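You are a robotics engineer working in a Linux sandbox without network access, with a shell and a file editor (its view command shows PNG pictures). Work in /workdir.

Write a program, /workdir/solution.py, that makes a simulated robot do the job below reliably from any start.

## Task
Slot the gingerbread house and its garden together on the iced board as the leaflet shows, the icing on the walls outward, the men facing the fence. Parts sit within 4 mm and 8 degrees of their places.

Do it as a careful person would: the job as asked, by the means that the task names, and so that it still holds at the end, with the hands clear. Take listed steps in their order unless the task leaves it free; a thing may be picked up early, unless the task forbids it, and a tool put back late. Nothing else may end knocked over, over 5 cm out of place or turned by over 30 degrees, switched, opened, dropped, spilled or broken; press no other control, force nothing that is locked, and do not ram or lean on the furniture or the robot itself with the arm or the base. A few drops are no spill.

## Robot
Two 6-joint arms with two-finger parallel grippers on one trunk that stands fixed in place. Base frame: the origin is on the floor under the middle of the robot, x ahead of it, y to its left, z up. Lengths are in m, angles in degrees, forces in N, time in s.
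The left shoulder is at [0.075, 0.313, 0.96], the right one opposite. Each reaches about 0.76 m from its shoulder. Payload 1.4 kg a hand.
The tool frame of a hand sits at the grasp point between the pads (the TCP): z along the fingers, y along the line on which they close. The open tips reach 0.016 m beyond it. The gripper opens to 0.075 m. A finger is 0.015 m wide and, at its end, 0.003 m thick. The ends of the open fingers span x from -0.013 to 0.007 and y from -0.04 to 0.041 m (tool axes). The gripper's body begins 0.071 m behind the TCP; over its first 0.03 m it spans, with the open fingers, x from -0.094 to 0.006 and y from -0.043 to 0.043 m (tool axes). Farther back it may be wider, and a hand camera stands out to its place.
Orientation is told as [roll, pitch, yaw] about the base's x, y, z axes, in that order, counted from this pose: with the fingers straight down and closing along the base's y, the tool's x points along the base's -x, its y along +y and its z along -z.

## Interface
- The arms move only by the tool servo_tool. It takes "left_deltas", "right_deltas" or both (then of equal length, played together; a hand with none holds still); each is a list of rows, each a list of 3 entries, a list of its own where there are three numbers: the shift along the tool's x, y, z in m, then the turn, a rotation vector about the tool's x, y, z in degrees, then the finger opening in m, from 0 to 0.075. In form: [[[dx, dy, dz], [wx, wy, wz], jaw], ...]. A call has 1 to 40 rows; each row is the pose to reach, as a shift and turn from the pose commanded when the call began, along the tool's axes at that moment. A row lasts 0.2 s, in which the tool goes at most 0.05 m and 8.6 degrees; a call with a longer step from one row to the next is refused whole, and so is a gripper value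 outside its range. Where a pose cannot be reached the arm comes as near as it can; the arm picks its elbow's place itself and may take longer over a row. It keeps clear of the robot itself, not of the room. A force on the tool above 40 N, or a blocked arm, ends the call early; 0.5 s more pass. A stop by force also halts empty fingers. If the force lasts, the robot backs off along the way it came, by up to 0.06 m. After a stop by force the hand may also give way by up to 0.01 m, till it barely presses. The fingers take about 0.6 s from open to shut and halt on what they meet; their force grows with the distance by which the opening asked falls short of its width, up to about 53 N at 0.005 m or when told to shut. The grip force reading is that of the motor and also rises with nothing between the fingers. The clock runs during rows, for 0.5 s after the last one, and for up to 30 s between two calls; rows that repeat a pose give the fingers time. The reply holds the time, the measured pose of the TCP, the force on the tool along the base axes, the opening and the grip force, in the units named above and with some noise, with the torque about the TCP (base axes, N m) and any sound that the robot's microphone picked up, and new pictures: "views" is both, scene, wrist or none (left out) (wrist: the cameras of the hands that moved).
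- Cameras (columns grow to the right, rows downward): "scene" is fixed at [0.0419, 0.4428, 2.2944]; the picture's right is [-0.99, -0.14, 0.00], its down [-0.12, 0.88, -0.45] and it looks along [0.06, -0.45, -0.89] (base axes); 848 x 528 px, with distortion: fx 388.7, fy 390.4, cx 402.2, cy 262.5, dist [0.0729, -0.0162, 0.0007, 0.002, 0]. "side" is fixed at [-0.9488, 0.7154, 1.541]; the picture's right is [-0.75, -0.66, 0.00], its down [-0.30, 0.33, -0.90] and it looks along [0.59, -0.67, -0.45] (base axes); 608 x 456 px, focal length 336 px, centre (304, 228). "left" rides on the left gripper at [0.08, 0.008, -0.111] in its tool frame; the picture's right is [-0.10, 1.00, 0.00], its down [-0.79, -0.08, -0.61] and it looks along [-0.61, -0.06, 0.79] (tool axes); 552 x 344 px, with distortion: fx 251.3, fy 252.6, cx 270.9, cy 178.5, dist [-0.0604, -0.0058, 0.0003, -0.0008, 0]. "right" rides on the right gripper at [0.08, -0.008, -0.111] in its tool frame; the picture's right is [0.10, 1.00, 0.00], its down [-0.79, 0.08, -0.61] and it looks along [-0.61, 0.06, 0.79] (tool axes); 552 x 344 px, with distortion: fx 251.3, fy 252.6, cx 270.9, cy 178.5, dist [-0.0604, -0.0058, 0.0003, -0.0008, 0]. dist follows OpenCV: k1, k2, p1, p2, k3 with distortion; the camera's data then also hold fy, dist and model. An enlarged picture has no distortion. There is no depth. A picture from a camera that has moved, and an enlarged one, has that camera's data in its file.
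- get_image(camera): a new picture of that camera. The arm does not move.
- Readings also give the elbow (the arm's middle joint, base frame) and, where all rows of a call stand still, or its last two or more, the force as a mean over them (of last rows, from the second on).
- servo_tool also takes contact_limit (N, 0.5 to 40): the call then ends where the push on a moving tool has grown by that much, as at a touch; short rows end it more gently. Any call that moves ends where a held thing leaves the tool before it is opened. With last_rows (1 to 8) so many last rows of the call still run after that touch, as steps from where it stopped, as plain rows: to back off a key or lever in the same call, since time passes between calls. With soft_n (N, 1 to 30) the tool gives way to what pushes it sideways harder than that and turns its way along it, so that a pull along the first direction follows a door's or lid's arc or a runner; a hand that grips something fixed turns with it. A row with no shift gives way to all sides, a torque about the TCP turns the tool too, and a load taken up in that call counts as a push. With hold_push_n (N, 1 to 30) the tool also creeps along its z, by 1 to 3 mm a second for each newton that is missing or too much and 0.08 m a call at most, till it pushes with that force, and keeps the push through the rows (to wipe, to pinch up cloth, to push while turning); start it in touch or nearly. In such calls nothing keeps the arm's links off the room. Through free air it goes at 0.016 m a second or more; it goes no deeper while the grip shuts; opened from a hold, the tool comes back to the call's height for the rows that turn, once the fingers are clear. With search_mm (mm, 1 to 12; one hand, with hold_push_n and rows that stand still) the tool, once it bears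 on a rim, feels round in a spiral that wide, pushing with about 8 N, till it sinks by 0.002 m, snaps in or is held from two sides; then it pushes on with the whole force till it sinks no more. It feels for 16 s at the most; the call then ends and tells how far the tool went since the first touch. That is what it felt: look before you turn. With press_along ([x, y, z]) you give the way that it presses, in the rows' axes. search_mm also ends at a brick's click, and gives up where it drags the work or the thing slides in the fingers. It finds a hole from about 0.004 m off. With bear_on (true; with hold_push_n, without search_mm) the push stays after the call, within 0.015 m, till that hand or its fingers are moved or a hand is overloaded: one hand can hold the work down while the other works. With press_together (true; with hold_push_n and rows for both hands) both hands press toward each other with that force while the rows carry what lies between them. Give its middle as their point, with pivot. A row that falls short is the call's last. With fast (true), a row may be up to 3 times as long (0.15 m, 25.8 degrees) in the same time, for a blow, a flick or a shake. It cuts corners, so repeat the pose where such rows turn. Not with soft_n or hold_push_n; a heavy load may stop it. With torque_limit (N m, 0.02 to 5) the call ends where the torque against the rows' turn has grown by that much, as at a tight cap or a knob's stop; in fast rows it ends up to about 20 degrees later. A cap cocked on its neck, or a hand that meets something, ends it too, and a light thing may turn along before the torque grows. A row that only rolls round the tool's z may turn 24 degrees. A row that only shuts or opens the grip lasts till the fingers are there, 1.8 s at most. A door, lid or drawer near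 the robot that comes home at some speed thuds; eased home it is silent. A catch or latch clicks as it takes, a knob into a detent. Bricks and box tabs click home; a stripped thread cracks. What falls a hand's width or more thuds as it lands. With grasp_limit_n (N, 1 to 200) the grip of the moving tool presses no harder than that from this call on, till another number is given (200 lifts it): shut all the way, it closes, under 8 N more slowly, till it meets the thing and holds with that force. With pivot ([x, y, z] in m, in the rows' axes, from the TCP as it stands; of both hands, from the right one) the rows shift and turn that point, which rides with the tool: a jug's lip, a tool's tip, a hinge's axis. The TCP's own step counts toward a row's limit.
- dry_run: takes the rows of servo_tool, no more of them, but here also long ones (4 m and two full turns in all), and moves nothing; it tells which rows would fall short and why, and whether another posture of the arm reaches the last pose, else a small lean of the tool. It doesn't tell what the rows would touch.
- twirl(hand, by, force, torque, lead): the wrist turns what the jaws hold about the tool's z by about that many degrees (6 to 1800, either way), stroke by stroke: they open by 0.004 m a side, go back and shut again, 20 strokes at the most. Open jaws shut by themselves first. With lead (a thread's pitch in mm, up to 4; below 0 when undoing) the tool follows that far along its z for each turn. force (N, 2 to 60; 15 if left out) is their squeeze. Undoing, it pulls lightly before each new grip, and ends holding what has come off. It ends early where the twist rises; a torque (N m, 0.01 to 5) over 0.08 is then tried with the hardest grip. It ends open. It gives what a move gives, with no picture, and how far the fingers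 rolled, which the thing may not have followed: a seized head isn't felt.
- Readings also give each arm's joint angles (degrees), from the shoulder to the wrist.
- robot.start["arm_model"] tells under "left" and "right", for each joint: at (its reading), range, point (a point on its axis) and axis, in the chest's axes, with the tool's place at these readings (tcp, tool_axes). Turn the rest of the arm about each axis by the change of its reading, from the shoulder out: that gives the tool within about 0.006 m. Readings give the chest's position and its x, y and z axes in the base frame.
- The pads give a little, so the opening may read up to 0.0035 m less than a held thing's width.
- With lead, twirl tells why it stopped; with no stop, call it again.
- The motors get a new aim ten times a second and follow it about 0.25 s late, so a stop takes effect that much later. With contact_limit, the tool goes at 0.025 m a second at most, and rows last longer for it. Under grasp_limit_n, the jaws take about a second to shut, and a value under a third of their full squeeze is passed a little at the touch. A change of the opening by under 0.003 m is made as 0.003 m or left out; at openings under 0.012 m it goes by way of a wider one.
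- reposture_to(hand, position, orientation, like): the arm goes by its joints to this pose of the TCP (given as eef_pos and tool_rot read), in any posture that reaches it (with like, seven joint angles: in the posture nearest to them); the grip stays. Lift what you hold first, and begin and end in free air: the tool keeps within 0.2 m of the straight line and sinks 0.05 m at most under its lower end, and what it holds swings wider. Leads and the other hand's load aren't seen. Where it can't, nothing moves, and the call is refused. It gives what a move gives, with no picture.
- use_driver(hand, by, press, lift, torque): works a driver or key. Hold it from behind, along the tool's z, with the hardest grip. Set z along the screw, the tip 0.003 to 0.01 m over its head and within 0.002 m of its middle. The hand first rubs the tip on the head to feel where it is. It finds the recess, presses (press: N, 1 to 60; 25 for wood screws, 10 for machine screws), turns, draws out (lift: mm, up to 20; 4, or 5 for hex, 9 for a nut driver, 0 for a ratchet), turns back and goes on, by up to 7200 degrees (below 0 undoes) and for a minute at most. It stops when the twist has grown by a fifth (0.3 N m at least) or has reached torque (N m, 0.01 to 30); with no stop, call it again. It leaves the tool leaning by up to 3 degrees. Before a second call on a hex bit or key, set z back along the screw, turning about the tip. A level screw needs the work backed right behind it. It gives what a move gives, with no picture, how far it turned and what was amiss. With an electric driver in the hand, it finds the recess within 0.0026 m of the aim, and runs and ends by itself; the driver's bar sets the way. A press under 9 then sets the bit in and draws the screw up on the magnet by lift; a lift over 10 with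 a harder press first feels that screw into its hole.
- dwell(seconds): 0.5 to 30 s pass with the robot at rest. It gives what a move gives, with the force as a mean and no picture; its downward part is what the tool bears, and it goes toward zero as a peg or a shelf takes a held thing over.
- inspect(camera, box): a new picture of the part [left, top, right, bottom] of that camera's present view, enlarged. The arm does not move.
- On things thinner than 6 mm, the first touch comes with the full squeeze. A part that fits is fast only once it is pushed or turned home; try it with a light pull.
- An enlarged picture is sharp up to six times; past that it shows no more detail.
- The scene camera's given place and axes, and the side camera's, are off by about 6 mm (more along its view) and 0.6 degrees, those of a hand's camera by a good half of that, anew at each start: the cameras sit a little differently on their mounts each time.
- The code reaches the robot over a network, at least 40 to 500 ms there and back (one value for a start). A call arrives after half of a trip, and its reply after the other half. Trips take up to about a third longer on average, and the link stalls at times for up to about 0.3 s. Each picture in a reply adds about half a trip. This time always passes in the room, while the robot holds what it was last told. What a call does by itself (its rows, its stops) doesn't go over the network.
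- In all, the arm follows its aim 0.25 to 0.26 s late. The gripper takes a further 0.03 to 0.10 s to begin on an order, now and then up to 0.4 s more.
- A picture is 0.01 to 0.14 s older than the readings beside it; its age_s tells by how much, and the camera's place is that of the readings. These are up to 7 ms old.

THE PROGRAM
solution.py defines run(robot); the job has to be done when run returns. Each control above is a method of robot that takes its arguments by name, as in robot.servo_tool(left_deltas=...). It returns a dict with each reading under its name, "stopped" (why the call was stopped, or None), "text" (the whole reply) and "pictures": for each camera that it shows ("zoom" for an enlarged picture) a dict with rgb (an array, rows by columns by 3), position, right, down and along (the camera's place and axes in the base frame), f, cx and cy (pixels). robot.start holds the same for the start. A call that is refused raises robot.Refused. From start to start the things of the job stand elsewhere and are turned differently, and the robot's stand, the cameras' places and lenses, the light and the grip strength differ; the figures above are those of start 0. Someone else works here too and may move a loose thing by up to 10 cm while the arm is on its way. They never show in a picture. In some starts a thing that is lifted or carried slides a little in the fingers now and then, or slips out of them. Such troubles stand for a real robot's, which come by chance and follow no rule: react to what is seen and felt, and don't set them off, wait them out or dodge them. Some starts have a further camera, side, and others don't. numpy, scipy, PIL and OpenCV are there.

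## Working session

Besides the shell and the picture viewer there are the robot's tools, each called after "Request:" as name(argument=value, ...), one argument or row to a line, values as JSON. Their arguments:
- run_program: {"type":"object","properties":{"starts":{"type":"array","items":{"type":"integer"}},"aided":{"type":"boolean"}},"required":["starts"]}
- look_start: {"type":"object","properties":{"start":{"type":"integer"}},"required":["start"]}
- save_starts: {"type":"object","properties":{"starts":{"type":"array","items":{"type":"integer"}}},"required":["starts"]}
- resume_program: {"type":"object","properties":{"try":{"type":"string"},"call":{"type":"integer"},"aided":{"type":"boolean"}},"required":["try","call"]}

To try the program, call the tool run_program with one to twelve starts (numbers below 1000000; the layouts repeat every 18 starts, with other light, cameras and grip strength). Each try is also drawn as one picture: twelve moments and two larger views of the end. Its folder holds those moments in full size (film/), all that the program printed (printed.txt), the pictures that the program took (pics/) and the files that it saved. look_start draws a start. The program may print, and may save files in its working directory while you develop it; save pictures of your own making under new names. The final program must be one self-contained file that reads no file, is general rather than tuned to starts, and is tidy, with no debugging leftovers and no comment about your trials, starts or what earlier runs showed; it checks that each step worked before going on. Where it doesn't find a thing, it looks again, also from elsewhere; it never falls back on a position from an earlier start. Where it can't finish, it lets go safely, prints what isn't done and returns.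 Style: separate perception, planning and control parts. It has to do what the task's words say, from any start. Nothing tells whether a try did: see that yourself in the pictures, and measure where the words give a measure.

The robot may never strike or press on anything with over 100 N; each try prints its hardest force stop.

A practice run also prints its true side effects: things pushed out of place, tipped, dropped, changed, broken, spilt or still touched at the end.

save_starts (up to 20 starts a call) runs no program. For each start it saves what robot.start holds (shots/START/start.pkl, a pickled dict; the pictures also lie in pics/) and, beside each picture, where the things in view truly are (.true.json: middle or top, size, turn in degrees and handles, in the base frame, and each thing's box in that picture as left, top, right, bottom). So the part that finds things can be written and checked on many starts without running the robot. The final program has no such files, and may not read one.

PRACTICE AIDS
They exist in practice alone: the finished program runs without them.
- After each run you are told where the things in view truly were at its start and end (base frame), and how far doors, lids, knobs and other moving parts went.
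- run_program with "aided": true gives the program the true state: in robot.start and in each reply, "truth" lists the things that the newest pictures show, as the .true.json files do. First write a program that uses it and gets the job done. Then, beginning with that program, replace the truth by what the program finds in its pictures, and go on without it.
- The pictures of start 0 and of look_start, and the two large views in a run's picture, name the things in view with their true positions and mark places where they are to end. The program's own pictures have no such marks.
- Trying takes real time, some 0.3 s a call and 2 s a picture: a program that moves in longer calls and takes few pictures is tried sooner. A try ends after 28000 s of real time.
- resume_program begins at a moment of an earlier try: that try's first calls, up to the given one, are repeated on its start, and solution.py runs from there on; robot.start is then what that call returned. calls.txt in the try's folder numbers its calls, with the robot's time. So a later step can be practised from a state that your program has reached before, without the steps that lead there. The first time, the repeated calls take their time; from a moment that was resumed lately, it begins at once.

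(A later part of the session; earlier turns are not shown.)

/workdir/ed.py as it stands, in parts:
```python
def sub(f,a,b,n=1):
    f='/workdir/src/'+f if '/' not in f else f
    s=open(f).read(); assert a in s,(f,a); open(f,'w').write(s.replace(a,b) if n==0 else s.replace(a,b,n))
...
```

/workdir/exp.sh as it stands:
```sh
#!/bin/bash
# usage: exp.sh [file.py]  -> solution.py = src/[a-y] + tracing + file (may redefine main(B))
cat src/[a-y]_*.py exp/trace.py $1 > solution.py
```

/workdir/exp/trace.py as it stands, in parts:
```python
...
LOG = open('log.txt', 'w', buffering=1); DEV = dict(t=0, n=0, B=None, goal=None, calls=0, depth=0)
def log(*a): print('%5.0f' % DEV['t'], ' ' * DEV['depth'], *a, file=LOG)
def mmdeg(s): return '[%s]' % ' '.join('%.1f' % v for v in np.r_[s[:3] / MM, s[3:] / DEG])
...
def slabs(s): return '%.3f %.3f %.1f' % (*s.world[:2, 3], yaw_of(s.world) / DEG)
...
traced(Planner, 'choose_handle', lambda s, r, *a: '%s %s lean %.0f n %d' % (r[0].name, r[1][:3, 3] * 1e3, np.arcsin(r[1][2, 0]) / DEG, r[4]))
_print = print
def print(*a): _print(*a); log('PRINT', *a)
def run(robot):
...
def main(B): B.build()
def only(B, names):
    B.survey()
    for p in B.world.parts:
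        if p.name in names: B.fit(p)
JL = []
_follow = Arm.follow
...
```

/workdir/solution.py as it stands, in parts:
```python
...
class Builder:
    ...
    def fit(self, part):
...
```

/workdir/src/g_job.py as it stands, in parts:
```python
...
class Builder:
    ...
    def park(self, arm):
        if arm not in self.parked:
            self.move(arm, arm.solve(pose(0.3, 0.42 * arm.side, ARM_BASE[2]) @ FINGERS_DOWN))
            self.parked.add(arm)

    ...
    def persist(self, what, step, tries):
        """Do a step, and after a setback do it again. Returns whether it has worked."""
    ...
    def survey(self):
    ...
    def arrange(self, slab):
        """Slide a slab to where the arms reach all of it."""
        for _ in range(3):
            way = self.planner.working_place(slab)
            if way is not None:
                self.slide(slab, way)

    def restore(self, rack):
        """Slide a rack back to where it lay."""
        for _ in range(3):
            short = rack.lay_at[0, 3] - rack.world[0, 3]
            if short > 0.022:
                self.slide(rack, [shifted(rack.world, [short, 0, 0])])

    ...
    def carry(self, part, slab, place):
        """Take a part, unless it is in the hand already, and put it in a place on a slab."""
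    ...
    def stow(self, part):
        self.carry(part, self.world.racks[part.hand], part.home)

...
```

```bash
cd /workdir && cat src/e_planning.py
```

```text
# ======================================================================================
# Planning
# ======================================================================================

TRAVEL_ROOM = 0.025
BERTHS = {GRIPPER: 0.04, TRUNK.shape: 0.012}
# The arms reach every slot of a rack at this x or nearer, and of the board when it lies about like this.
RACK_X, RIGHT_RACK_Y = 0.5, -0.33
BOARD_X, BOARD_Y, BOARD_YAW = 0.35, -0.03, -77 * DEG


class Planner:
    """Chooses grips, viewpoints and routes that the arms can reach and that keep clear of everything."""

    def __init__(self, world):
        self.world = world
        self.hands = [arm.tool for arm in world.arms.values()]

    def room(self, points, skip=(), more=()):
        """How far each point is from the nearest thing, the table or the back of the work area; 4 cm at most."""
        world, flat = self.world, points.reshape(-1, 3)
        height = flat[:, 2] - world.table
        room = np.minimum(height - world.unseen, world.back + height / 4 - flat[:, 0]).clip(max=0.04)
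        for body in [*world.scene(), TRUNK, *more]:
            if body not in skip:
                local, (low, high) = apply(inverse(body.world), flat), body.shape.box
                outside, berth = np.maximum(low - local, local - high), BERTHS.get(body.shape, 0)
                near = np.flatnonzero((outside < room[:, None] + berth).all(1))
                if len(near):
                    distance = outside[near].max(1) if isinstance(body, Slab) else body.shape.distance(local[near])
                    room[near] = np.minimum(room[near], distance - berth)
        return room.reshape(points.shape[:-1])

    def _clear(self, T, opening, lift, skip):
        """The least room that a hand has at a pose and on its way from there along `lift`."""
        poses = shifted(np.array([T] * 3), np.outer([0, 0.4, 1], lift))
        return self.room(apply(poses, gripper_points(opening)), skip + self.hands).min()

    @staticmethod
    def reach_down(part):
        """How high above its grip the hand is clear of a part that it is about to take."""
        return part.shape.box[1, 2] - part.kind.grips[0, 2, 3] + 0.022

    def choose_grip(self, arm, part, goals):
        """The best grip for taking the part and putting it at one of the goals: (score, grip, goal, opening)."""
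        kind, grips = part.kind, part.kind.grips
        picks = part.world @ grips
        pick_lift = UP * self.reach_down(part)
        pick_margin = np.minimum(arm.margin(arm.solve(picks)), arm.margin(arm.solve(shifted(picks, pick_lift))) + 3)
        places = goals[:, None] @ grips
        rise = goals[0, :3, 2] * kind.rise
        place_margin = np.minimum(arm.margin(arm.solve(places)), arm.margin(arm.solve(shifted(places, rise))))
        margin = np.minimum(pick_margin, place_margin)
        lean = np.arccos(np.minimum(-grips[:, 2, 2], 1)) / DEG
        travel = np.abs(arm.solve(places) - arm.solve(picks)).sum(-1)
        off_centre = np.abs(grips[:, 0, 3] - grips[0, 0, 3])
        upright = goals[:, None, :3, 2] @ goals[0, :3, 2]
        score = np.minimum(margin, 16) - 0.12 * lean - 80 * off_centre - 0.5 * travel + 30 * (upright - 1)
        openings, best = {}, None
        for goal, grip in zip(*np.unravel_index(np.argsort(-score, axis=None), score.shape)):
            if margin[goal, grip] < 2 or (best and score[goal, grip] < best[0]):
                continue
            if grip not in openings:
                openings[grip] = next((width for width in kind.width + np.array([0.024, 0.016, 0.01])
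                                       if self._clear(picks[grip], width, pick_lift, [part]) > kind.room), None)
            if openings[grip]:
                room = self._clear(places[goal, grip], kind.width + RELEASE, rise, [part]) - kind.room
                value = score[goal, grip] - 1200 * max(0.005 - room, 0)
                if room > 0 and (not best or value > best[0]):
                    best = value, grips[grip], goals[goal], openings[grip]
        return best

    @staticmethod
    def nearest_goal(arm, part, slab, place):
        """Of the ways in which a held part may sit in a place on a slab, the one that the arm reaches best."""
        goals = place @ part.kind.turns
        tools = slab.world @ goals @ inverse(arm.hold.local @ part.local)
        return goals[np.argmax(np.minimum(arm.margin(arm.solve(tools)), 16) - 10 * tools[:, 2, 2])]

    def choose_lean(self, arm, part, slab, tool):
        """The lean at which a biscuit best enters a slot of the slab, one edge of its foot first; 0 for others."""
        kind, hand = part.kind, self.hand_points(arm)
        if kind.entry != SLOT_DEPTH * MM or kind.width != THICK * MM:
            return 0.0
        skip = [part, slab, *self.hands]

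        def ease(lean):
            T = tool(kind.entry, lean=1.4 * lean)
            return min(arm.margin(arm.solve(T)), 1e3 * self.room(apply(T, hand), skip).min())
        return max((-8 * DEG, 8 * DEG), key=ease)

    def working_place(self, slab):
        """The way to a place at which the arms reach all of a slab, or None if they do so where it lies."""
        world, (x, y, z), yaw = self.world, slab.world[:3, 3], yaw_of(slab.world)
        if slab is not world.board:
            aside = max(RIGHT_RACK_Y, slab.lay_at[1, 3] - 0.035) if slab is world.racks["right"] else y
            return None if x < RACK_X + 0.025 and y < aside + 0.025 else [pose(min(x, RACK_X), min(y, aside), z, yaw)]
        racks = list(world.racks.values())
        middles = np.linspace(*(rack.world[:3, 3] for rack in racks), 200)
        middles[:, 0], middles[:, 2] = max(BOARD_X, world.front + 0.01), z
        free = np.min([rack.shape.distance(apply(inverse(rack.world), middles)) for rack in racks], axis=0)
        middle = middles[np.argmax(np.minimum(free, 0.178) - 0.05 * np.abs(middles[:, 1] - BOARD_Y))]
        if -0.015 < x - middle[0] < 0.025 and abs(y - middle[1]) < 0.025 and abs(wrap(yaw - BOARD_YAW)) < 6 * DEG:
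            return None
        return [pose(*middle, turn) for turn in (yaw, BOARD_YAW)]

    @staticmethod
    def stages(slab, way):
        """Poses of a slab, a short step apart, from where it lies through the poses of a way."""
        poses = [slab.world]
        for goal in way:
            start = poses[-1]
            shift, turn = goal[:3, 3] - start[:3, 3], wrap(yaw_of(goal) - yaw_of(start))
            count = 1 + int(max(np.linalg.norm(shift) / 0.015, abs(turn) / (8 * DEG)))
            poses += [pose(*(start[:3, 3] + shift * k / count), yaw_of(start) + turn * k / count)
                      for k in range(1, count + 1)]
        return np.array(poses)

    def in_the_way(self, slab, stages):
        """The loose things that sliding a slab would push, drag or set rolling."""
        things = []
        for part in self.world.parts:
            if part.found and not part.slotted and not self.at_home(part):
                rides = part.shape is ROOF and part.parent is slab and part.world[2, 2] > np.cos(4 * DEG)
                local = apply(np.linalg.inv(stages), apply(part.world, part.shape.sparse))[..., :2]
                outside = np.maximum(slab.shape.box[0, :2] - local, local - slab.shape.box[1, :2]).max(-1)
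                if outside.min() < 0.015 and not rides:
                    things.append(part)
        return things

    def at_home(self, part):
        home = self.world.racks[part.hand].world @ part.home @ part.kind.turns
        return min(np.abs(gap(T, part.world) / spread(8, 10)).max() for T in home) < 1

    def choose_handle(self, slab, stages):
        """An arm, its grip on a slab, the width and opening for it, and how many of the stages it can reach."""
        options = []
        for x, y, width, tips in slab.handles:
            opening = width + (0.005 if tips < 0 else 0.02)
            if tips > 0 and self.room(apply(slab.world, np.array([[x, y, tips]])), [slab])[0] > 0:
                continue
            for heading in (0, np.pi):
                for lean in np.arange(-45, 46, 7.5) * DEG:
                    grip = pose(x, y, 0, heading) @ pose(pitch=lean) @ FINGERS_DOWN
                    grip[2, 3] = tips - apply(grip, gripper_points(opening))[:, 2].min()
                    for arm in self.world.arms.values():
                        poses = stages @ grip
                        margins = np.minimum(*(arm.margin(arm.solve(shifted(poses, UP * up))) for up in (0, 0.05)))
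                        count = int(np.cumprod(margins > 6).sum())
                        if count > min(3, len(stages) - 1):
                            off_centre = np.linalg.norm([x, y] - slab.shape.box[:, :2].mean(0))
                            score = (100 * count / len(stages) + min(margins[:count].min(), 20) - 0.15 * abs(lean) / DEG
                                     - 60 * off_centre + 100 * width)
                            options.append((score, arm, grip, width, opening, count))
        for _, arm, grip, width, opening, count in sorted(options, key=lambda option: -option[0]):
            riders = [body for body in self.world.scene() if body.hangs_on(slab)]
            if self._clear(stages[0] @ grip, opening, UP * 0.05, [slab]) > 0.002 and all(
                    self._clear(T @ grip, opening, UP * 0.05, riders) > 0.004 for T in stages[:count:3]):
                return arm, grip, width, opening, count
        raise Setback(f"no hand gets a hold on the {slab.name}")

    def choose_showing(self, arm):
        """Joint angles at which the held part hangs clear over the front of the board and faces the other hand."""
        x, y, z = self.world.board.world[:3, 3] + [-0.05, 0.07 * arm.side, 0]
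        poses = np.array([pose(x, y, z + up, -arm.side * turn * DEG, -lean * DEG) @ FINGERS_DOWN
                          for up in (0.12, 0.15, 0.18, 0.21) for lean in (10, 25, 40) for turn in (0, 25)])
        room = self.room(apply(poses, self.hand_points(arm)), [arm.load, *self.hands]).min(1)
        return arm.solve(poses[np.argmax(np.minimum(arm.margin(arm.solve(poses)), 12) + 600 * room)])

    def choose_view(self, arm, lens, points, distance, along=UP, used=(), avoid=(), backdrop=None):
        """Joint angles from which the camera sees most of the points, from about this distance, from a new side,
        as nearly as may be along a line, and with enough of a slab as a backdrop."""
        random, count, centre = np.random.default_rng(len(used)), 8000, points.mean(0)
        angles = random.uniform([-25, -60, -180], [25, 25, 180], (count, 3))
        poses = np.array([FINGERS_DOWN] * count)
        poses[:, :3, :3] = Rotation.from_euler("xyz", angles, degrees=True).as_matrix() @ FINGERS_DOWN[:3, :3]
        rays = unit(random.uniform([-0.6, -0.5, 1], [0.6, 0, 1], (count, 3))) * distance
        aims = apply(arm.camera.local, rays * random.uniform(0.8, 1.2, (count, 1)))
        poses[:, :3, 3] = centre - (poses[:, :3, :3] @ aims[..., None])[..., 0]
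        other = next(each for each in self.world.arms.values() if each is not arm)
        poses = poses[(arm.margin(arm.solve(poses)) > 7) & (arm.side * (poses[:, 1, 3] - other.tool.world[1, 3]) > 0.07)]
        hand, skip = self.hand_points(arm), [arm.tool, arm.load]
        poses = poses[self.room(apply(poses, hand[::12]), skip, avoid).min(1, initial=1) > TRAVEL_ROOM]
        joints, cameras = arm.solve(poses), poses @ arm.camera.local
        sight = unit(centre - cameras[:, :3, 3])

        def shown(targets):
            return lens.shows(lens.pixels(apply(np.linalg.inv(cameras), targets)), 15)
        seen = shown(points)
        score = 0.5 * np.abs(sight @ along) - 0.03 * np.abs(joints - arm.joints).sum(1) - (sight[:, 2] > -0.4)
        if backdrop is not None:
            score += 0.7 * rising(shown(apply(backdrop.world, backdrop.shape.sparse)).mean(1), 0.1, 0.6)
        for earlier in used:
            score -= 0.5 * rising(sight @ unit(centre - earlier), np.cos(25 * DEG), 1)
        blockers = [body for body in self.world.scene()
                    if body not in (arm.tool, other.load) and not isinstance(body, Slab)]
        order = np.argsort(-score - seen.mean(1))[:300]
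        score = [score[k] + (seen[k] & ~hidden(cameras[k, :3, 3], points, blockers)).mean() for k in order]
        for k in order[np.argsort(score)[::-1]]:
            if self.room(apply(poses[k], hand), skip, avoid).min() > TRAVEL_ROOM:
                return joints[k]
        raise Setback("there is no place to look from")

    @staticmethod
    def hand_points(arm):
        """Points over the gripper and over what it holds, in the tool's frame."""
        points = gripper_points(max(arm.jaw, arm.opening))[::2]
        if arm.load is None:
            return points
        return np.vstack([points, apply(arm.hold.local @ arm.load.local, arm.load.shape.sparse)])

    def route(self, arm, goal):
        """Joint angles, a set for each row, that lead to the goal over everything in the way."""
        ends, points = np.array([arm.joints, goal]), self.hand_points(arm)
        skip = [arm.load, arm.tool]
        poses = tool_pose(arm.side, ends)
        at_ends = apply(poses, points)
        room_at_ends = self.room(at_ends, skip)
        inward = unit((ARM_BASE * [1, arm.side, 1] - poses[:, :3, 3]) * [1, 1, 0])
        detours = [(0, 0, 0), (4, 0, 0), (3, 5, 0), (9, 0, 0), (6, 0, 5), (12, 0, 3), (10, 0, 9)]
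        best = -np.inf, None, False
        for pair in sorted(((a, b) for a in detours for b in detours), key=np.sum):
            up, back, near = np.array(pair).T[..., None] / 100
            over = arm.within_range(joint_angles(arm.side, shifted(poses, up * UP - back * poses[:, :3, 2] + near * inward)))
            path = self._rows(arm, [ends[0], *over, ends[1]])
            along = apply(tool_pose(arm.side, np.vstack([path, (path[1:] + path[:-1]) / 2])), points)
            room = self.room(along, skip)
            wanted = (room_at_ends[:, None] + 0.3 * np.linalg.norm(along - at_ends[:, None], axis=-1)).min(0)
            slack = (room - np.minimum(wanted, TRAVEL_ROOM)).min()
            if slack > best[0]:
                best = slack, path, room.min() > min(room_at_ends.min(), 0.004) - 0.002
            if slack > -0.002:
                break
        if not best[2]:
            raise Setback("there is no clear way")
        return best[1]

    @staticmethod
    def _rows(arm, corners):
        rows = []
        for start, end in zip(corners, corners[1:]):
            poses = tool_pose(arm.side, np.linspace(start, end, 9))
            steps = np.array([gap(A, B) for A, B in zip(poses, poses[1:])])
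            count = 8 * max(np.linalg.norm(steps[:, :3], axis=1).max() / 0.03,
                            np.linalg.norm(steps[:, 3:], axis=1).max() / (6.5 * DEG))
            rows += list(np.linspace(start, end, int(count + 0.95) + 1)[1:])
        return np.array(rows + [corners[-1]])
```

```bash
cd /workdir && cat src/f_control.py
```

```text
# ======================================================================================
# Control
# ======================================================================================

FRICTION = np.array([0.38, 0.79, 0.9, 0.74, 0.65, 0.68]) * DEG
SAG = np.array([0, 0.11, 0.14, 0.04, 0, 0]) * DEG
BACKLASH = np.array([0.16, 0.07, 0.03, 0.08, 0.1, 0.1]) * DEG
STIFFNESS = np.array([80, 80, 80, 10, 10, 10])
GRIP_FORCE, SLAB_GRIP_FORCE = 25, 50


def friction(joints):
    """By how much each joint trails its command; the shoulder and the wrist do more so as they bear more."""
    upper_arm, hand = np.sin(joints[1]), np.sin(joints[1:4].sum())
    return FRICTION + np.array([0, 0.83 * upper_arm + 0.18 * hand, 0, 0.4 * hand, 0, 0]) * DEG


class Arm:
    """One arm. Goals are true poses of the tool; joint offsets, backlash and friction are allowed for here."""

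    def __init__(self, robot, name):
        self.robot, self.name, self.side = robot, name, SIDES[name]
        self.tool = Body(name + " hand", GRIPPER)
        self.camera = Body("camera", None, CAMERA_MOUNTS[name], self.tool)
        self.hold = Body("hold", None, None, self.tool)
        self.offsets, self.residual = np.zeros(6), np.eye(4)
        self.play = np.zeros(6)
        self.lag = np.zeros((2, 6))
        self.motors = joint_angles(self.side, self._reported(robot.start))
        self.command, self.jaw, self.squeeze = None, WIDE_OPEN, GRIP_FORCE
        self.load = self.way_out = None
        self.read(robot.start)

    @property
    def links(self):
        return self.motors - self.play

    @property
    def joints(self):
        return self.links + self.offsets

    def _reported(self, reply):
        roll, pitch, yaw = np.array(reply[self.name + "_tool_rot"]) * DEG
        return pose(*reply[self.name + "_eef_pos"], yaw, pitch, roll) @ FINGERS_DOWN

    def _turn_motors(self, motors):
        self.play = np.clip(self.play + motors - self.motors, -BACKLASH, BACKLASH)
        self.motors = motors

    def read(self, reply):
        self._turn_motors(joint_angles(self.side, self._reported(reply)))
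        self.opening = reply[self.name + "_grip_width"]
        self.reckon()

    def reckon(self):
        """Set the tool's pose from the joints and from what the last picture showed."""
        self.tool.local = tool_pose(self.side, self.joints) @ self.residual

    def correct(self, T):
        """A picture shows that the tool is at this pose."""
        self.residual = inverse(tool_pose(self.side, self.joints)) @ T
        self.reckon()

    def solve(self, T):
        """Joint angles for one pose of the tool or for an array of them."""
        return joint_angles(self.side, T @ inverse(self.residual))

    def margin(self, joints):
        return np.minimum(joint_margin(joints - self.offsets), joint_margin(joints) + 3)

    def within_range(self, joints):
        return np.clip(joints, *(JOINT_RANGE + [3 * DEG, -3 * DEG] + self.offsets[:, None]).T)

    def give(self, point, direction):
        """Metres by which a point that rides on the tool gives way to a newton along a direction."""
        T = self.tool.world
        torques = jacobian(self.side, self.joints).T @ np.r_[direction @ T[:3, :3],
                                                            np.cross(point - T[:3, 3], direction) @ T[:3, :3]]
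        return float(torques @ (torques / STIFFNESS))

    def _take_command(self):
        """Rows count from the commanded pose, so make that known: command the pose at which the arm is."""
        self.command = self.motors - SAG
        T = tool_pose(self.side, self.command)
        angles = Rotation.from_matrix((T @ FINGERS_DOWN)[:3, :3]).as_euler("xyz", degrees=True)
        try:
            self.read(self.robot.reposture_to(hand=self.name, position=T[:3, 3].tolist(), orientation=angles.tolist()))
        except self.robot.Refused:
            pass

    def _send(self, commands):
        """Play joint commands, a row each, or more rows where a step is too long for one."""
        if self.command is None:
            self._take_command()
        rows = [self.command]
        for command in np.clip(commands, *(JOINT_RANGE + [0.5 * DEG, -0.5 * DEG]).T):
            step = gap(*tool_pose(self.side, np.array([rows[-1], command])))
            count = 1 + int(max(np.linalg.norm(step[:3]) / 0.044, np.linalg.norm(step[3:]) / (7.6 * DEG)))
            rows += list(np.linspace(rows[-1], command, count + 1)[1:])
        for first in range(1, len(rows), 40):
            origin, *poses = tool_pose(self.side, np.array(rows[first - 1:first + 40]))
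            deltas = [[step[:3].tolist(), (step[3:] / DEG).tolist(), self.jaw]
                      for step in (gap(origin, T) for T in poses)]
            reply = self.robot.servo_tool(**{self.name + "_deltas": deltas}, views="none", grasp_limit_n=self.squeeze)
            if reply["stopped"] or "short" in reply["text"]:
                self.command = None
                self.read(reply)
                raise Setback(f"the {self.name} arm stopped ({reply['stopped'] or 'it fell short'})")
        self.command = rows[-1]
        return reply

    def follow(self, path):
        """Pass through joint angles, a row each. Returns the way (-1 to 1) in which each joint turned last."""
        way, last, motors, commands = np.zeros(6), self.joints, [], []
        for joints in path:
            way = np.clip(way + (joints - last) / (0.1 * DEG), -1, 1)
            motors.append(joints - self.offsets + BACKLASH * way + self.play * (1 - np.abs(way)))
            band = friction(joints) + (self.lag[1] - self.lag[0]) / 2
            commands.append(motors[-1] - SAG + self.lag.mean(0) + way * band)
            last = joints
        reply = self._send(commands + commands[-1:])
        for passed in motors[:-2]:
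            self._turn_motors(passed)
        self.read(reply)
        return way

    def line(self, *goals, pace=0.012):
        """Go straight from goal to goal, `pace` metres in a row."""
        poses = [self.tool.world]
        for goal in goals:
            start = poses[-1]
            step = gap(start, goal)
            count = 1 + int(max(np.linalg.norm(step[:3]), np.linalg.norm(step[3:]) * 0.12) / pace)
            poses += [start @ from_step(step * k / count) for k in range(1, count + 1)]
        return self.follow(self.within_range(self.solve(np.array(poses[1:]))))

    def settle(self, goal, points, tolerance, tries=2):
        """In free air, bring points that ride on the tool to their places at `goal`, learning the joints' lag."""
        for _ in range(tries):
            if np.linalg.norm(apply(goal, points) - apply(self.tool.world, points), axis=1).max() < tolerance:
                break
            way = self.line(goal)
            short = np.clip(self.solve(goal) - self.joints, -0.4 * DEG, 0.4 * DEG)
            self.lag = np.clip(self.lag + 0.25 * short * (way == [[-1], [1]]), -0.4 * DEG, 0.4 * DEG)

    def drag(self, poses):
        """Take something that slides on the table through poses of the tool, pulling harder where it trails."""
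        pull, limit = np.zeros(3), np.array([18, 18, 2.5])
        for number, T in enumerate([*poses, *[poses[-1]] * 5]):
            goal = self.solve(T)
            slopes = (np.kron(np.eye(2), T[:3, :3]) @ jacobian(self.side, goal))[[0, 1, 5]]
            self.follow(np.linspace(self.joints, goal, 5)[1:] + pull @ slopes / STIFFNESS)
            behind = slopes @ (goal - self.joints)
            if (np.abs(behind) > [0.06, 0.06, 30 * DEG]).any():
                raise Setback("it does not slide")
            if number >= len(poses) - 1 and (np.abs(behind) < [0.005, 0.005, 2 * DEG]).all():
                break
            pull = np.clip(pull + 0.9 * np.linalg.solve(slopes / STIFFNESS @ slopes.T, behind), -limit, limit)

    def pinch(self, width, squeeze=GRIP_FORCE):
        self.set_jaw(0, squeeze)
        if not self.grips(width):
            raise Setback(f"the fingers shut to {self.opening / MM:.0f} mm instead of {width / MM:.0f}")

    def grips(self, width):
        return -0.0045 < self.opening - width < 0.002

    def back_out(self):
        """Leave a tight place by the way that was kept for it."""
        if self.way_out is not None:
            way_out, self.way_out = self.way_out, None
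            self.line(way_out, pace=0.007)

    def set_jaw(self, opening, squeeze=GRIP_FORCE):
        """Stand still, pushing on nothing, and open or shut the fingers."""
        self.read(self._send([self.motors - SAG]))
        self.jaw, self.squeeze = float(min(opening, WIDE_OPEN)), squeeze
        for _ in range(4):
            before = self.opening
            self.read(self._send([self.command]))
            if abs(self.opening - opening) < 0.002 or abs(self.opening - before) < 0.0005:
                break


class Seating:
    """Works a held part down into its place. Heights and shifts are in the axes of that place."""

    PRESS = 1.5

    def __init__(self, arm, part, slab, goal):
        self.arm, self.part, self.slab, self.goal = arm, part, slab, goal
        self.lean = 0.0

    @property
    def held(self):
        return self.arm.hold.local @ self.part.local

    def tool(self, height, x=0.0, y=0.0, lean=0.0):
        return self.slab.world @ self.goal @ pose(x, y, height, roll=lean) @ inverse(self.held)

    def start(self, height):
        """The tool's pose with the part over its opening; if it leans, with its low edge over the slot's middle."""
        return self.tool(height, 0, 0.0025 * np.sign(self.lean), self.lean)

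    def height(self):
        return gap(self.slab.world @ self.goal, self.part.world)[2]

    def hover(self, height):
        low, high = self.part.shape.box
        corners = apply(self.held, box_points(low, [*high[:2], low[2]], 1))
        self.arm.line(self.start(height), pace=0.008)
        self.arm.settle(self.start(height), corners, 0.003)

    def work_home(self):
        """Press the part down lightly; where it sticks, rub it round, harder and harder. Returns if it is home."""
        arm, entry = self.arm, self.part.kind.entry
        give = [arm.give(self.part.world[:3, 3], axis) for axis in (self.slab.world @ self.goal)[:3, :3].T]
        press = self.PRESS * give[2]
        if self.lean:
            toward, low = -np.sign(self.lean) * give[1], entry - press - 0.002
            arm.line(self.start(entry - press), self.tool(low, 0, 1.2 * toward, self.lean), pace=0.003)
            for force in (0.8, 1.5):
                if self.height() > entry - 0.003:
                    arm.line(*(self.tool(low, way * force * give[0], toward, self.lean) for way in (1, -1, 0)),
                             pace=0.005)
            if self.height() > entry - 0.003:
                return False
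            arm.line(self.tool(self.height() - press, 0, 0.3 * toward), self.tool(-press), pace=0.004)
        force = 0
        while self.height() > (0.005 if force else 0.0015) and force < 2.2:
            before = self.height()
            low = (before - 0.002 if force else max(before - 0.012, 0)) - press
            ring = [self.tool(low, force * give[0] * np.cos(angle), force * give[1] * np.sin(angle))
                    for angle in np.arange(9) * np.pi / 4 if force]
            arm.line(self.tool(low), *ring, self.tool(low), pace=0.004)
            force = 0 if self.height() < before - 0.003 else force + 0.7
        return self.height() <= 0.005
```

```bash
cd /workdir && cat src/g_job.py; cat /tmp/t.py; cat sh.py ed.py
```

```text
# ======================================================================================
# The job
# ======================================================================================

class Builder:
    def __init__(self, robot):
        self.arms = {name: Arm(robot, name) for name in SIDES}
        self.world = World(self.arms)
        self.eyes, self.planner = Eyes(robot, self.world), Planner(self.world)
        self.parked = set()

    # ---- moving about ----

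    def other(self, arm):
        return next(each for each in self.arms.values() if each is not arm)

    def move(self, arm, joints):
        self.parked.discard(arm)
        arm.back_out()
        arm.follow(self.planner.route(arm, arm.within_range(joints)))

    def park(self, arm):
        if arm not in self.parked:
            self.move(arm, arm.solve(pose(0.3, 0.42 * arm.side, ARM_BASE[2]) @ FINGERS_DOWN))
            self.parked.add(arm)

    def travel(self, arm, joints):
        """Take an arm to joint angles, once the other arm is out of its way."""
        self.park(self.other(arm))
        self.move(arm, joints)

    def recover(self):
        """After a setback: note what has left the fingers, open them if they hold no part, and back out."""
        for arm in self.arms.values():
            if arm.load is not None and arm.opening < arm.load.kind.width - 0.0045:
                arm.load.hang_on(None)
                arm.load.found, arm.load = False, None
            if arm.load is None and arm.jaw == 0:
                arm.set_jaw(arm.opening + 0.006)
            arm.back_out()

    def persist(self, what, step, tries):
        """Do a step, and after a setback do it again. Returns whether it has worked."""
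        for number in range(tries + 1):
            try:
                if number:
                    self.recover()
                if number < tries:
                    step()
                    return True
            except Setback as setback:
                print(f"{what}: {setback}")
        return False

    # ---- finding things ----

    def look_for(self, arm, points, distance, found, tries=4):
        """Look at points from one side after another, till `found()` is true of the picture."""
        used = []
        for _ in range(tries):
            self.park(self.other(arm))
            self.move(arm, self.planner.choose_view(arm, self.eyes.latest[arm], points, distance, used=used))
            used.append(arm.camera.world[:3, 3])
            self.eyes.picture(arm)
            if found():
                return True
        return False

    def find_slab(self, arm, slab, reach=0.135, turn=36 * DEG):
        eyes, points = self.eyes, apply(slab.world, slab.shape.sparse)
        if not self.look_for(arm, points, 0.36, lambda: (slab.found and eyes.track(arm, slab))
                             or eyes.find(arm, slab, reach, turn)):
            raise Setback(f"the {slab.name} is nowhere to be seen")

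    def find_loose(self, part):
        """Find a roof or the ridge stick, on or about its rack or in front of the board."""
        arm, world, eyes = self.arms[part.hand], self.world, self.eyes
        rack = world.racks[part.hand]
        front = apply(rack.world, np.array([45 * arm.side, -170, 0]) * MM)
        between = np.mean([apply(each.world, np.array([0, -190, 0]) * MM) for each in world.racks.values()], axis=0)
        for centre, slab in ((front, rack), (between, world.board)):
            def found():
                eyes.track(arm, slab)
                return eyes.find_loose(arm, part, centre, 0.19)
            if self.look_for(arm, centre + box_points((-0.12, -0.15, 0), (0.12, 0.15, 0), 0.04), 0.34, found, 2):
                return
        raise Setback(f"the {part.name} is nowhere to be seen")

    def survey(self):
        world, eyes, board = self.world, self.eyes, self.world.board
        board.local = pose(0.43, 0, world.table + board.height)
        for arm in self.arms.values():
            eyes.calibrate(arm)
            if eyes.find(arm, board, *((0.06, 12 * DEG) if board.found else (0.18, np.pi))):
                eyes.balance_on_board(arm)
        for hand, arm in self.arms.items():
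            self.find_slab(arm, board, 0.18, np.pi)
            eyes.balance_on_board(arm)
            rack = world.racks[hand]
            rack.local = pose(0.53, 0.35 * arm.side, world.table + rack.height, -90 * DEG)
            self.find_slab(arm, rack, 0.15)
            for part in world.parts:
                if part.hand == hand and part.lies:
                    if not eyes.find_loose(arm, part, apply(rack.world, np.array([45 * arm.side, -170, 0]) * MM), 0.19):
                        self.find_loose(part)
        world.note_extent()

    def approach(self, arm, slab, target, above):
        """Go to a height over the pose `target()` and look at the slab. Returns if that pose is still the same."""
        before = target()
        self.travel(arm, arm.solve(shifted(before, UP * (above + 0.02))))
        if slab is not None and not self.eyes.locate(arm, slab):
            self.find_slab(arm, slab)
            self.travel(arm, arm.solve(shifted(target(), UP * (above + 0.02))))
        return np.abs(gap(before, target()) / spread(25, 8)).max() < 1

    @staticmethod
    def reach_in(arm, target, above, play):
        """Come down on a pose from straight above, with the finger tips within `play` of their way."""
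        tips = np.array([[0, 0, 0.01]])
        arm.line(shifted(target, UP * above))
        arm.settle(shifted(target, UP * above), tips, play)
        arm.way_out = shifted(target, UP * above)
        arm.line(target, pace=0.007)
        arm.settle(target, tips, 0.0018)
        if arm.tool.world[2, 3] > target[2, 3] + 0.004:
            raise Setback("the fingers have met something")

    # ---- sliding the board and the racks ----

    def slide(self, slab, way):
        """Pinch a slab and slide it along a way, or as far along it as one grip reaches."""
        for part in self.planner.in_the_way(slab, self.planner.stages(slab, way)):
            self.persist(part.name, lambda: self.stow(part), 2)
        arm, grip, width, arm.jaw, count = self.planner.choose_handle(slab, self.planner.stages(slab, way))
        opening = arm.jaw
        if not self.approach(arm, slab, lambda: slab.world @ grip, 0.035):
            raise Setback(f"the {slab.name} has been moved")
        self.reach_in(arm, slab.world @ grip, 0.035, (opening - width) / 3)
        arm.pinch(width, SLAB_GRIP_FORCE if width > THICK * MM else GRIP_FORCE)
        grip = inverse(slab.world) @ arm.tool.world
        try:
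            arm.drag(self.planner.stages(slab, way)[1:count] @ grip)
        finally:
            now = arm.tool.world @ inverse(grip)
            slab.local = pose(*now[:2, 3], slab.world[2, 3], yaw_of(now))
            self.world.estimator.loosen(slab, 0.01, 4 * DEG)
        arm.set_jaw(opening)
        arm.way_out = shifted(arm.tool.world, UP * 0.055)
        arm.back_out()
        if not self.eyes.locate(arm, slab):
            self.find_slab(arm, slab)

    def arrange(self, slab):
        """Slide a slab to where the arms reach all of it."""
        for _ in range(3):
            way = self.planner.working_place(slab)
            if way is not None:
                self.slide(slab, way)

    def restore(self, rack):
        """Slide a rack back to where it lay."""
        for _ in range(3):
            short = rack.lay_at[0, 3] - rack.world[0, 3]
            if short > 0.022:
                self.slide(rack, [shifted(rack.world, [short, 0, 0])])

    # ---- one part ----

    def pick(self, arm, part, slab, place):
        """Take a part from where it is, with a grip that suits a place on a slab. Returns that place as it suits."""
        eyes, kind = self.eyes, part.kind
        if not part.found:
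            self.find_loose(part)
        choice = self.planner.choose_grip(arm, part, slab.world @ place @ kind.turns)
        if choice is None:
            raise Setback("no grip reaches it")
        _, grip, goal, arm.jaw = choice
        goal, above = inverse(slab.world) @ goal, self.planner.reach_down(part)
        if not self.approach(arm, part.parent, lambda: part.world @ grip, above):
            raise Setback("it has been moved")
        if part.slotted:
            quality = eyes.refit(arm, part, spread(np.array([0.7, 0.5, 0.5]), np.array([1.5, 0.5, 0.7])), False)
        else:
            eyes.fit_loose([eyes.latest[arm] if part.parent else eyes.picture(arm)], part, (9, 6, 3))
            quality = eyes.refit(arm, part, spread(np.array([6, 6, 3]), np.array([3, 3, 6])))
        if quality < 0.4:
            part.found = part.slotted
            raise Setback("it is not where it was")
        target = part.world @ grip
        self.reach_in(arm, target, above, (arm.jaw - kind.width) / 4)
        arm.pinch(kind.width)
        off = gap(target, arm.tool.world) * [1, 0, 1, 0, 1, 0]
        lift = part.world[:3, 2] * (kind.rise + 0.01) if part.parent is self.world.board else UP * 0.045
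        arm.load, arm.hold.local, part.slotted, part.fitted = part, np.eye(4), False, False
        part.parent, part.local = arm.hold, inverse(grip @ from_step(off))
        arm.way_out = shifted(arm.tool.world, lift)
        arm.back_out()
        return goal

    def watch(self, arm, part, later):
        """Bring the other hand's camera to where it sees the held part from the side, clear of the holding hand
        now and at a later pose. Returns that arm, or None if there is no such place."""
        watcher, points = self.other(arm), apply(part.world, part.shape.sparse[::3])
        try:
            watcher.jaw = WIDE_OPEN
            self.move(watcher, self.planner.choose_view(
                watcher, self.eyes.latest[watcher], points, 0.28, arm.tool.world[:3, 1],
                avoid=[Body("hand", GRIPPER, later)], backdrop=self.world.board))
        except Setback:
            return None
        return watcher

    def bring_over(self, arm, part, seating):
        """Bring a held part over its place, and see how it sits in the fingers. The other hand's camera sees that
        best: at the place itself if the part faces it there, or else on the way. Returns that arm if it stays."""
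        board, height = self.world.board, part.kind.rise + 0.008
        faces = seating.slab is board and abs(seating.tool(0)[1, 1]) > 0.7
        if not faces:
            self.travel(arm, self.planner.choose_showing(arm))
            self.eyes.align(arm, self.watch(arm, part, arm.tool.world), part, board)
        seating.lean = self.planner.choose_lean(arm, part, seating.slab, seating.tool)
        self.travel(arm, arm.solve(seating.start(height)))
        watcher = self.watch(arm, part, seating.tool(0)) if faces else None
        if not self.eyes.align(arm, watcher, part, seating.slab):
            raise Setback(f"it is not to be seen over the {seating.slab.name}")
        if np.linalg.norm(gap(arm.tool.world, seating.start(height))[:3]) > 0.03:
            raise Setback(f"the {seating.slab.name} has been moved")
        return watcher

    def insert(self, arm, part, slab, goal):
        """Work a held part into a place on a slab. Returns the arm that has the best view of it."""
        seating = Seating(arm, part, slab, goal)
        watcher = self.bring_over(arm, part, seating)
        arm.way_out = shifted(seating.start(part.kind.rise), UP * 0.005)
        seating.hover(part.kind.entry + 0.007)
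        if not seating.work_home():
            raise Setback("it does not go in")
        return watcher or arm

    def let_go(self, arm, part, slab):
        arm.set_jaw(part.kind.width + RELEASE)
        part.hang_on(slab)
        arm.load = None
        arm.way_out = shifted(arm.tool.world, part.world[:3, 2] * (self.planner.reach_down(part) + 0.015))
        arm.back_out()

    def check(self, arm, part, slab, goal):
        """Whether a picture shows the part in a place on a slab."""
        part.local = goal
        if not self.eyes.locate(arm, slab):
            return False
        quality = self.eyes.refit(arm, part, spread(1.5, 2), False)
        off = gap(goal, part.local)
        return quality > 0.5 and np.linalg.norm(off[:3]) < 0.0035 and np.linalg.norm(off[3:]) < 7 * DEG

    def carry(self, part, slab, place):
        """Take a part, unless it is in the hand already, and put it in a place on a slab."""
        arm = self.arms[part.hand]
        if arm.load is part:
            goal = self.planner.nearest_goal(arm, part, slab, place)
        else:
            goal = self.pick(arm, part, slab, place)
        viewer = self.insert(arm, part, slab, goal)
        self.let_go(arm, part, slab)
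        if not self.check(viewer, part, slab, goal):
            raise Setback("it does not sit in its place")
        part.fitted = slab is self.world.board
        part.slotted = part.fitted or not part.lies

    def stow(self, part):
        self.carry(part, self.world.racks[part.hand], part.home)

    # ---- the whole ----

    def build(self):
        world = self.world
        self.survey()
        for slab in world.slabs[::-1]:
            self.persist(slab.name, lambda: self.arrange(slab), 3)
        for part in world.parts:
            if not self.persist(part.name, lambda: self.carry(part, world.board, part.goal), 4):
                break
        for rack in world.racks.values():
            self.persist(rack.name, lambda: self.restore(rack), 3)
        for arm in self.arms.values():
            self.park(arm)


def run(robot):
    Builder(robot).build()
import sys; sys.path.insert(0,'/workdir')
import os,pickle; os.makedirs('/tmp/w',exist_ok=True); os.chdir('/tmp/w')
exec(open('/workdir/solution.py').read())
class R:
    start=pickle.load(open('/workdir/shots/14/start.pkl','rb'))
    class Refused(Exception): pass
    def reposture_to(s,**k): print(k); raise R.Refused()
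run(R())
import sys,glob,cv2,numpy as np
run=sorted(glob.glob('/workdir/runs/%s*'%sys.argv[1]))[0]; fs=[]
for n in sys.argv[2:]:
    fs+=sorted(glob.glob(run+'/o_%03d_*.jpg'%int(n))) if n.isdigit() else sorted(glob.glob(run+'/'+n))
cols=1 if len(fs)==1 else 2 if len(fs)<=4 else 3; w={1:1104,2:800,3:552}[cols]
ims=[cv2.resize(cv2.imread(f),(w,int(w*.623)),interpolation=cv2.INTER_AREA) for f in fs]
for i,f in zip(ims,fs): cv2.putText(i,f.split('/')[-1][:-4],(4,16),0,.5,(0,255,255),1)
while len(ims)%cols: ims.append(ims[0]*0)
cv2.imwrite('/workdir/v/a.png',np.vstack([np.hstack(ims[r:r+cols]) for r in range(0,len(ims),cols)]))
def sub(f,a,b,n=1):
    f='/workdir/src/'+f if '/' not in f else f
    s=open(f).read(); assert a in s,(f,a); open(f,'w').write(s.replace(a,b) if n==0 else s.replace(a,b,n))
def between(f,a,b,new):
    f='/workdir/src/'+f if '/' not in f else f
    s=open(f).read(); i=s.index(a); j=s.index(b,i+1) if b else len(s); open(f,'w').write(s[:i]+new+s[j:])
```

```bash
cd /workdir && cat > exp/keep.py <<'EOF'
def main(B):
    world = B.world
    B.survey()
    for slab in world.slabs[::-1]:
        B.persist(slab.name, lambda: B.arrange(slab), 3)
    for part in world.parts:
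        if not B.persist(part.name, lambda: B.carry(part, world.board, part.goal), 2):
            arm = B.arms[part.hand]
            if arm.load is not None:
                if not B.persist('stow', lambda: B.stow(part), 1): break
    for rack in world.racks.values():
        B.persist(rack.name, lambda: B.restore(rack), 2)
    for arm in B.arms.values():
        B.park(arm)
EOF
./exp.sh exp/keep.py && python /tmp/t.py 2>&1 | tail -8; cat /tmp/w/log.txt | tail -8
```

```text
Traceback (most recent call last):
  File "/tmp/t.py", line 8, in <module>
    run(R())
    ~~~^^^^^
  File "<string>", line 1939, in run
  File "<string>", line 1872, in log
TypeError: print() got an unexpected keyword argument 'file'
```

```bash
cd /workdir && python - <<'EOF'
from ed import *
sub('/workdir/exp/trace.py',"def log(*a): print(","_print = print\ndef log(*a): _print(")
sub('/workdir/exp/trace.py',"_print = print\ndef print(*a)","def print(*a)")
sub('/workdir/exp/trace.py',"""def only(B, names):
    B.survey()
    for p in B.world.parts:
        if p.name in names: B.fit(p)
""","")
EOF
./exp.sh exp/keep.py && python /tmp/t.py 2>&1 | tail -8; cat /tmp/w/log.txt | tail -28
```

```text
{'hand': 'right', 'position': [0.29427813297321026, -0.1576585348360529, 1.02217606973035], 'orientation': [0.8293735211654517, -0.25954307254290154, 0.2997069760359402]}
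AttributeError: 'R' object has no attribute 'servo_tool'
t 0 calls 2 real 2 cpu 3 fitted: 0000000000000000
    0  find left board True 0.97,0.12,0.11,0.16 0.347 -0.033 -88.6 [-0.2  0.8  1.   1.8 -1.4  0.1] #1 (1.2s)
    0  find right board True 0.98,0.98,0.98,0.98 0.385 -0.023 -80.3 [ 0.2 -0.  -0.3 -2.6  2.1 -0.2] #2 (0.7s)
    0  PRINT {'hand': 'right', 'position': [0.29427813297321026, -0.1576585348360529, 1.02217606973035], 'orientation': [0.8293735211654517, -0.25954307254290154, 0.2997069760359402]}
    0  Traceback (most recent call last):
  File "<string>", line 1938, in run
  File "<string>", line 1951, in main
  File "<string>", line 1671, in survey
  File "<string>", line 1645, in find_slab
  File "<string>", line 1635, in look_for
  File "<string>", line 1598, in park
  File "<string>", line 1594, in move
  File "<string>", line 1945, in follow
  File "<string>", line 1456, in follow
  File "<string>", line 1439, in _send
AttributeError: 'R' object has no attribute 'servo_tool'

    0  PRINT AttributeError: 'R' object has no attribute 'servo_tool'
    0  PRINT t 0 calls 2 real 2 cpu 3 fitted: 0000000000000000
```

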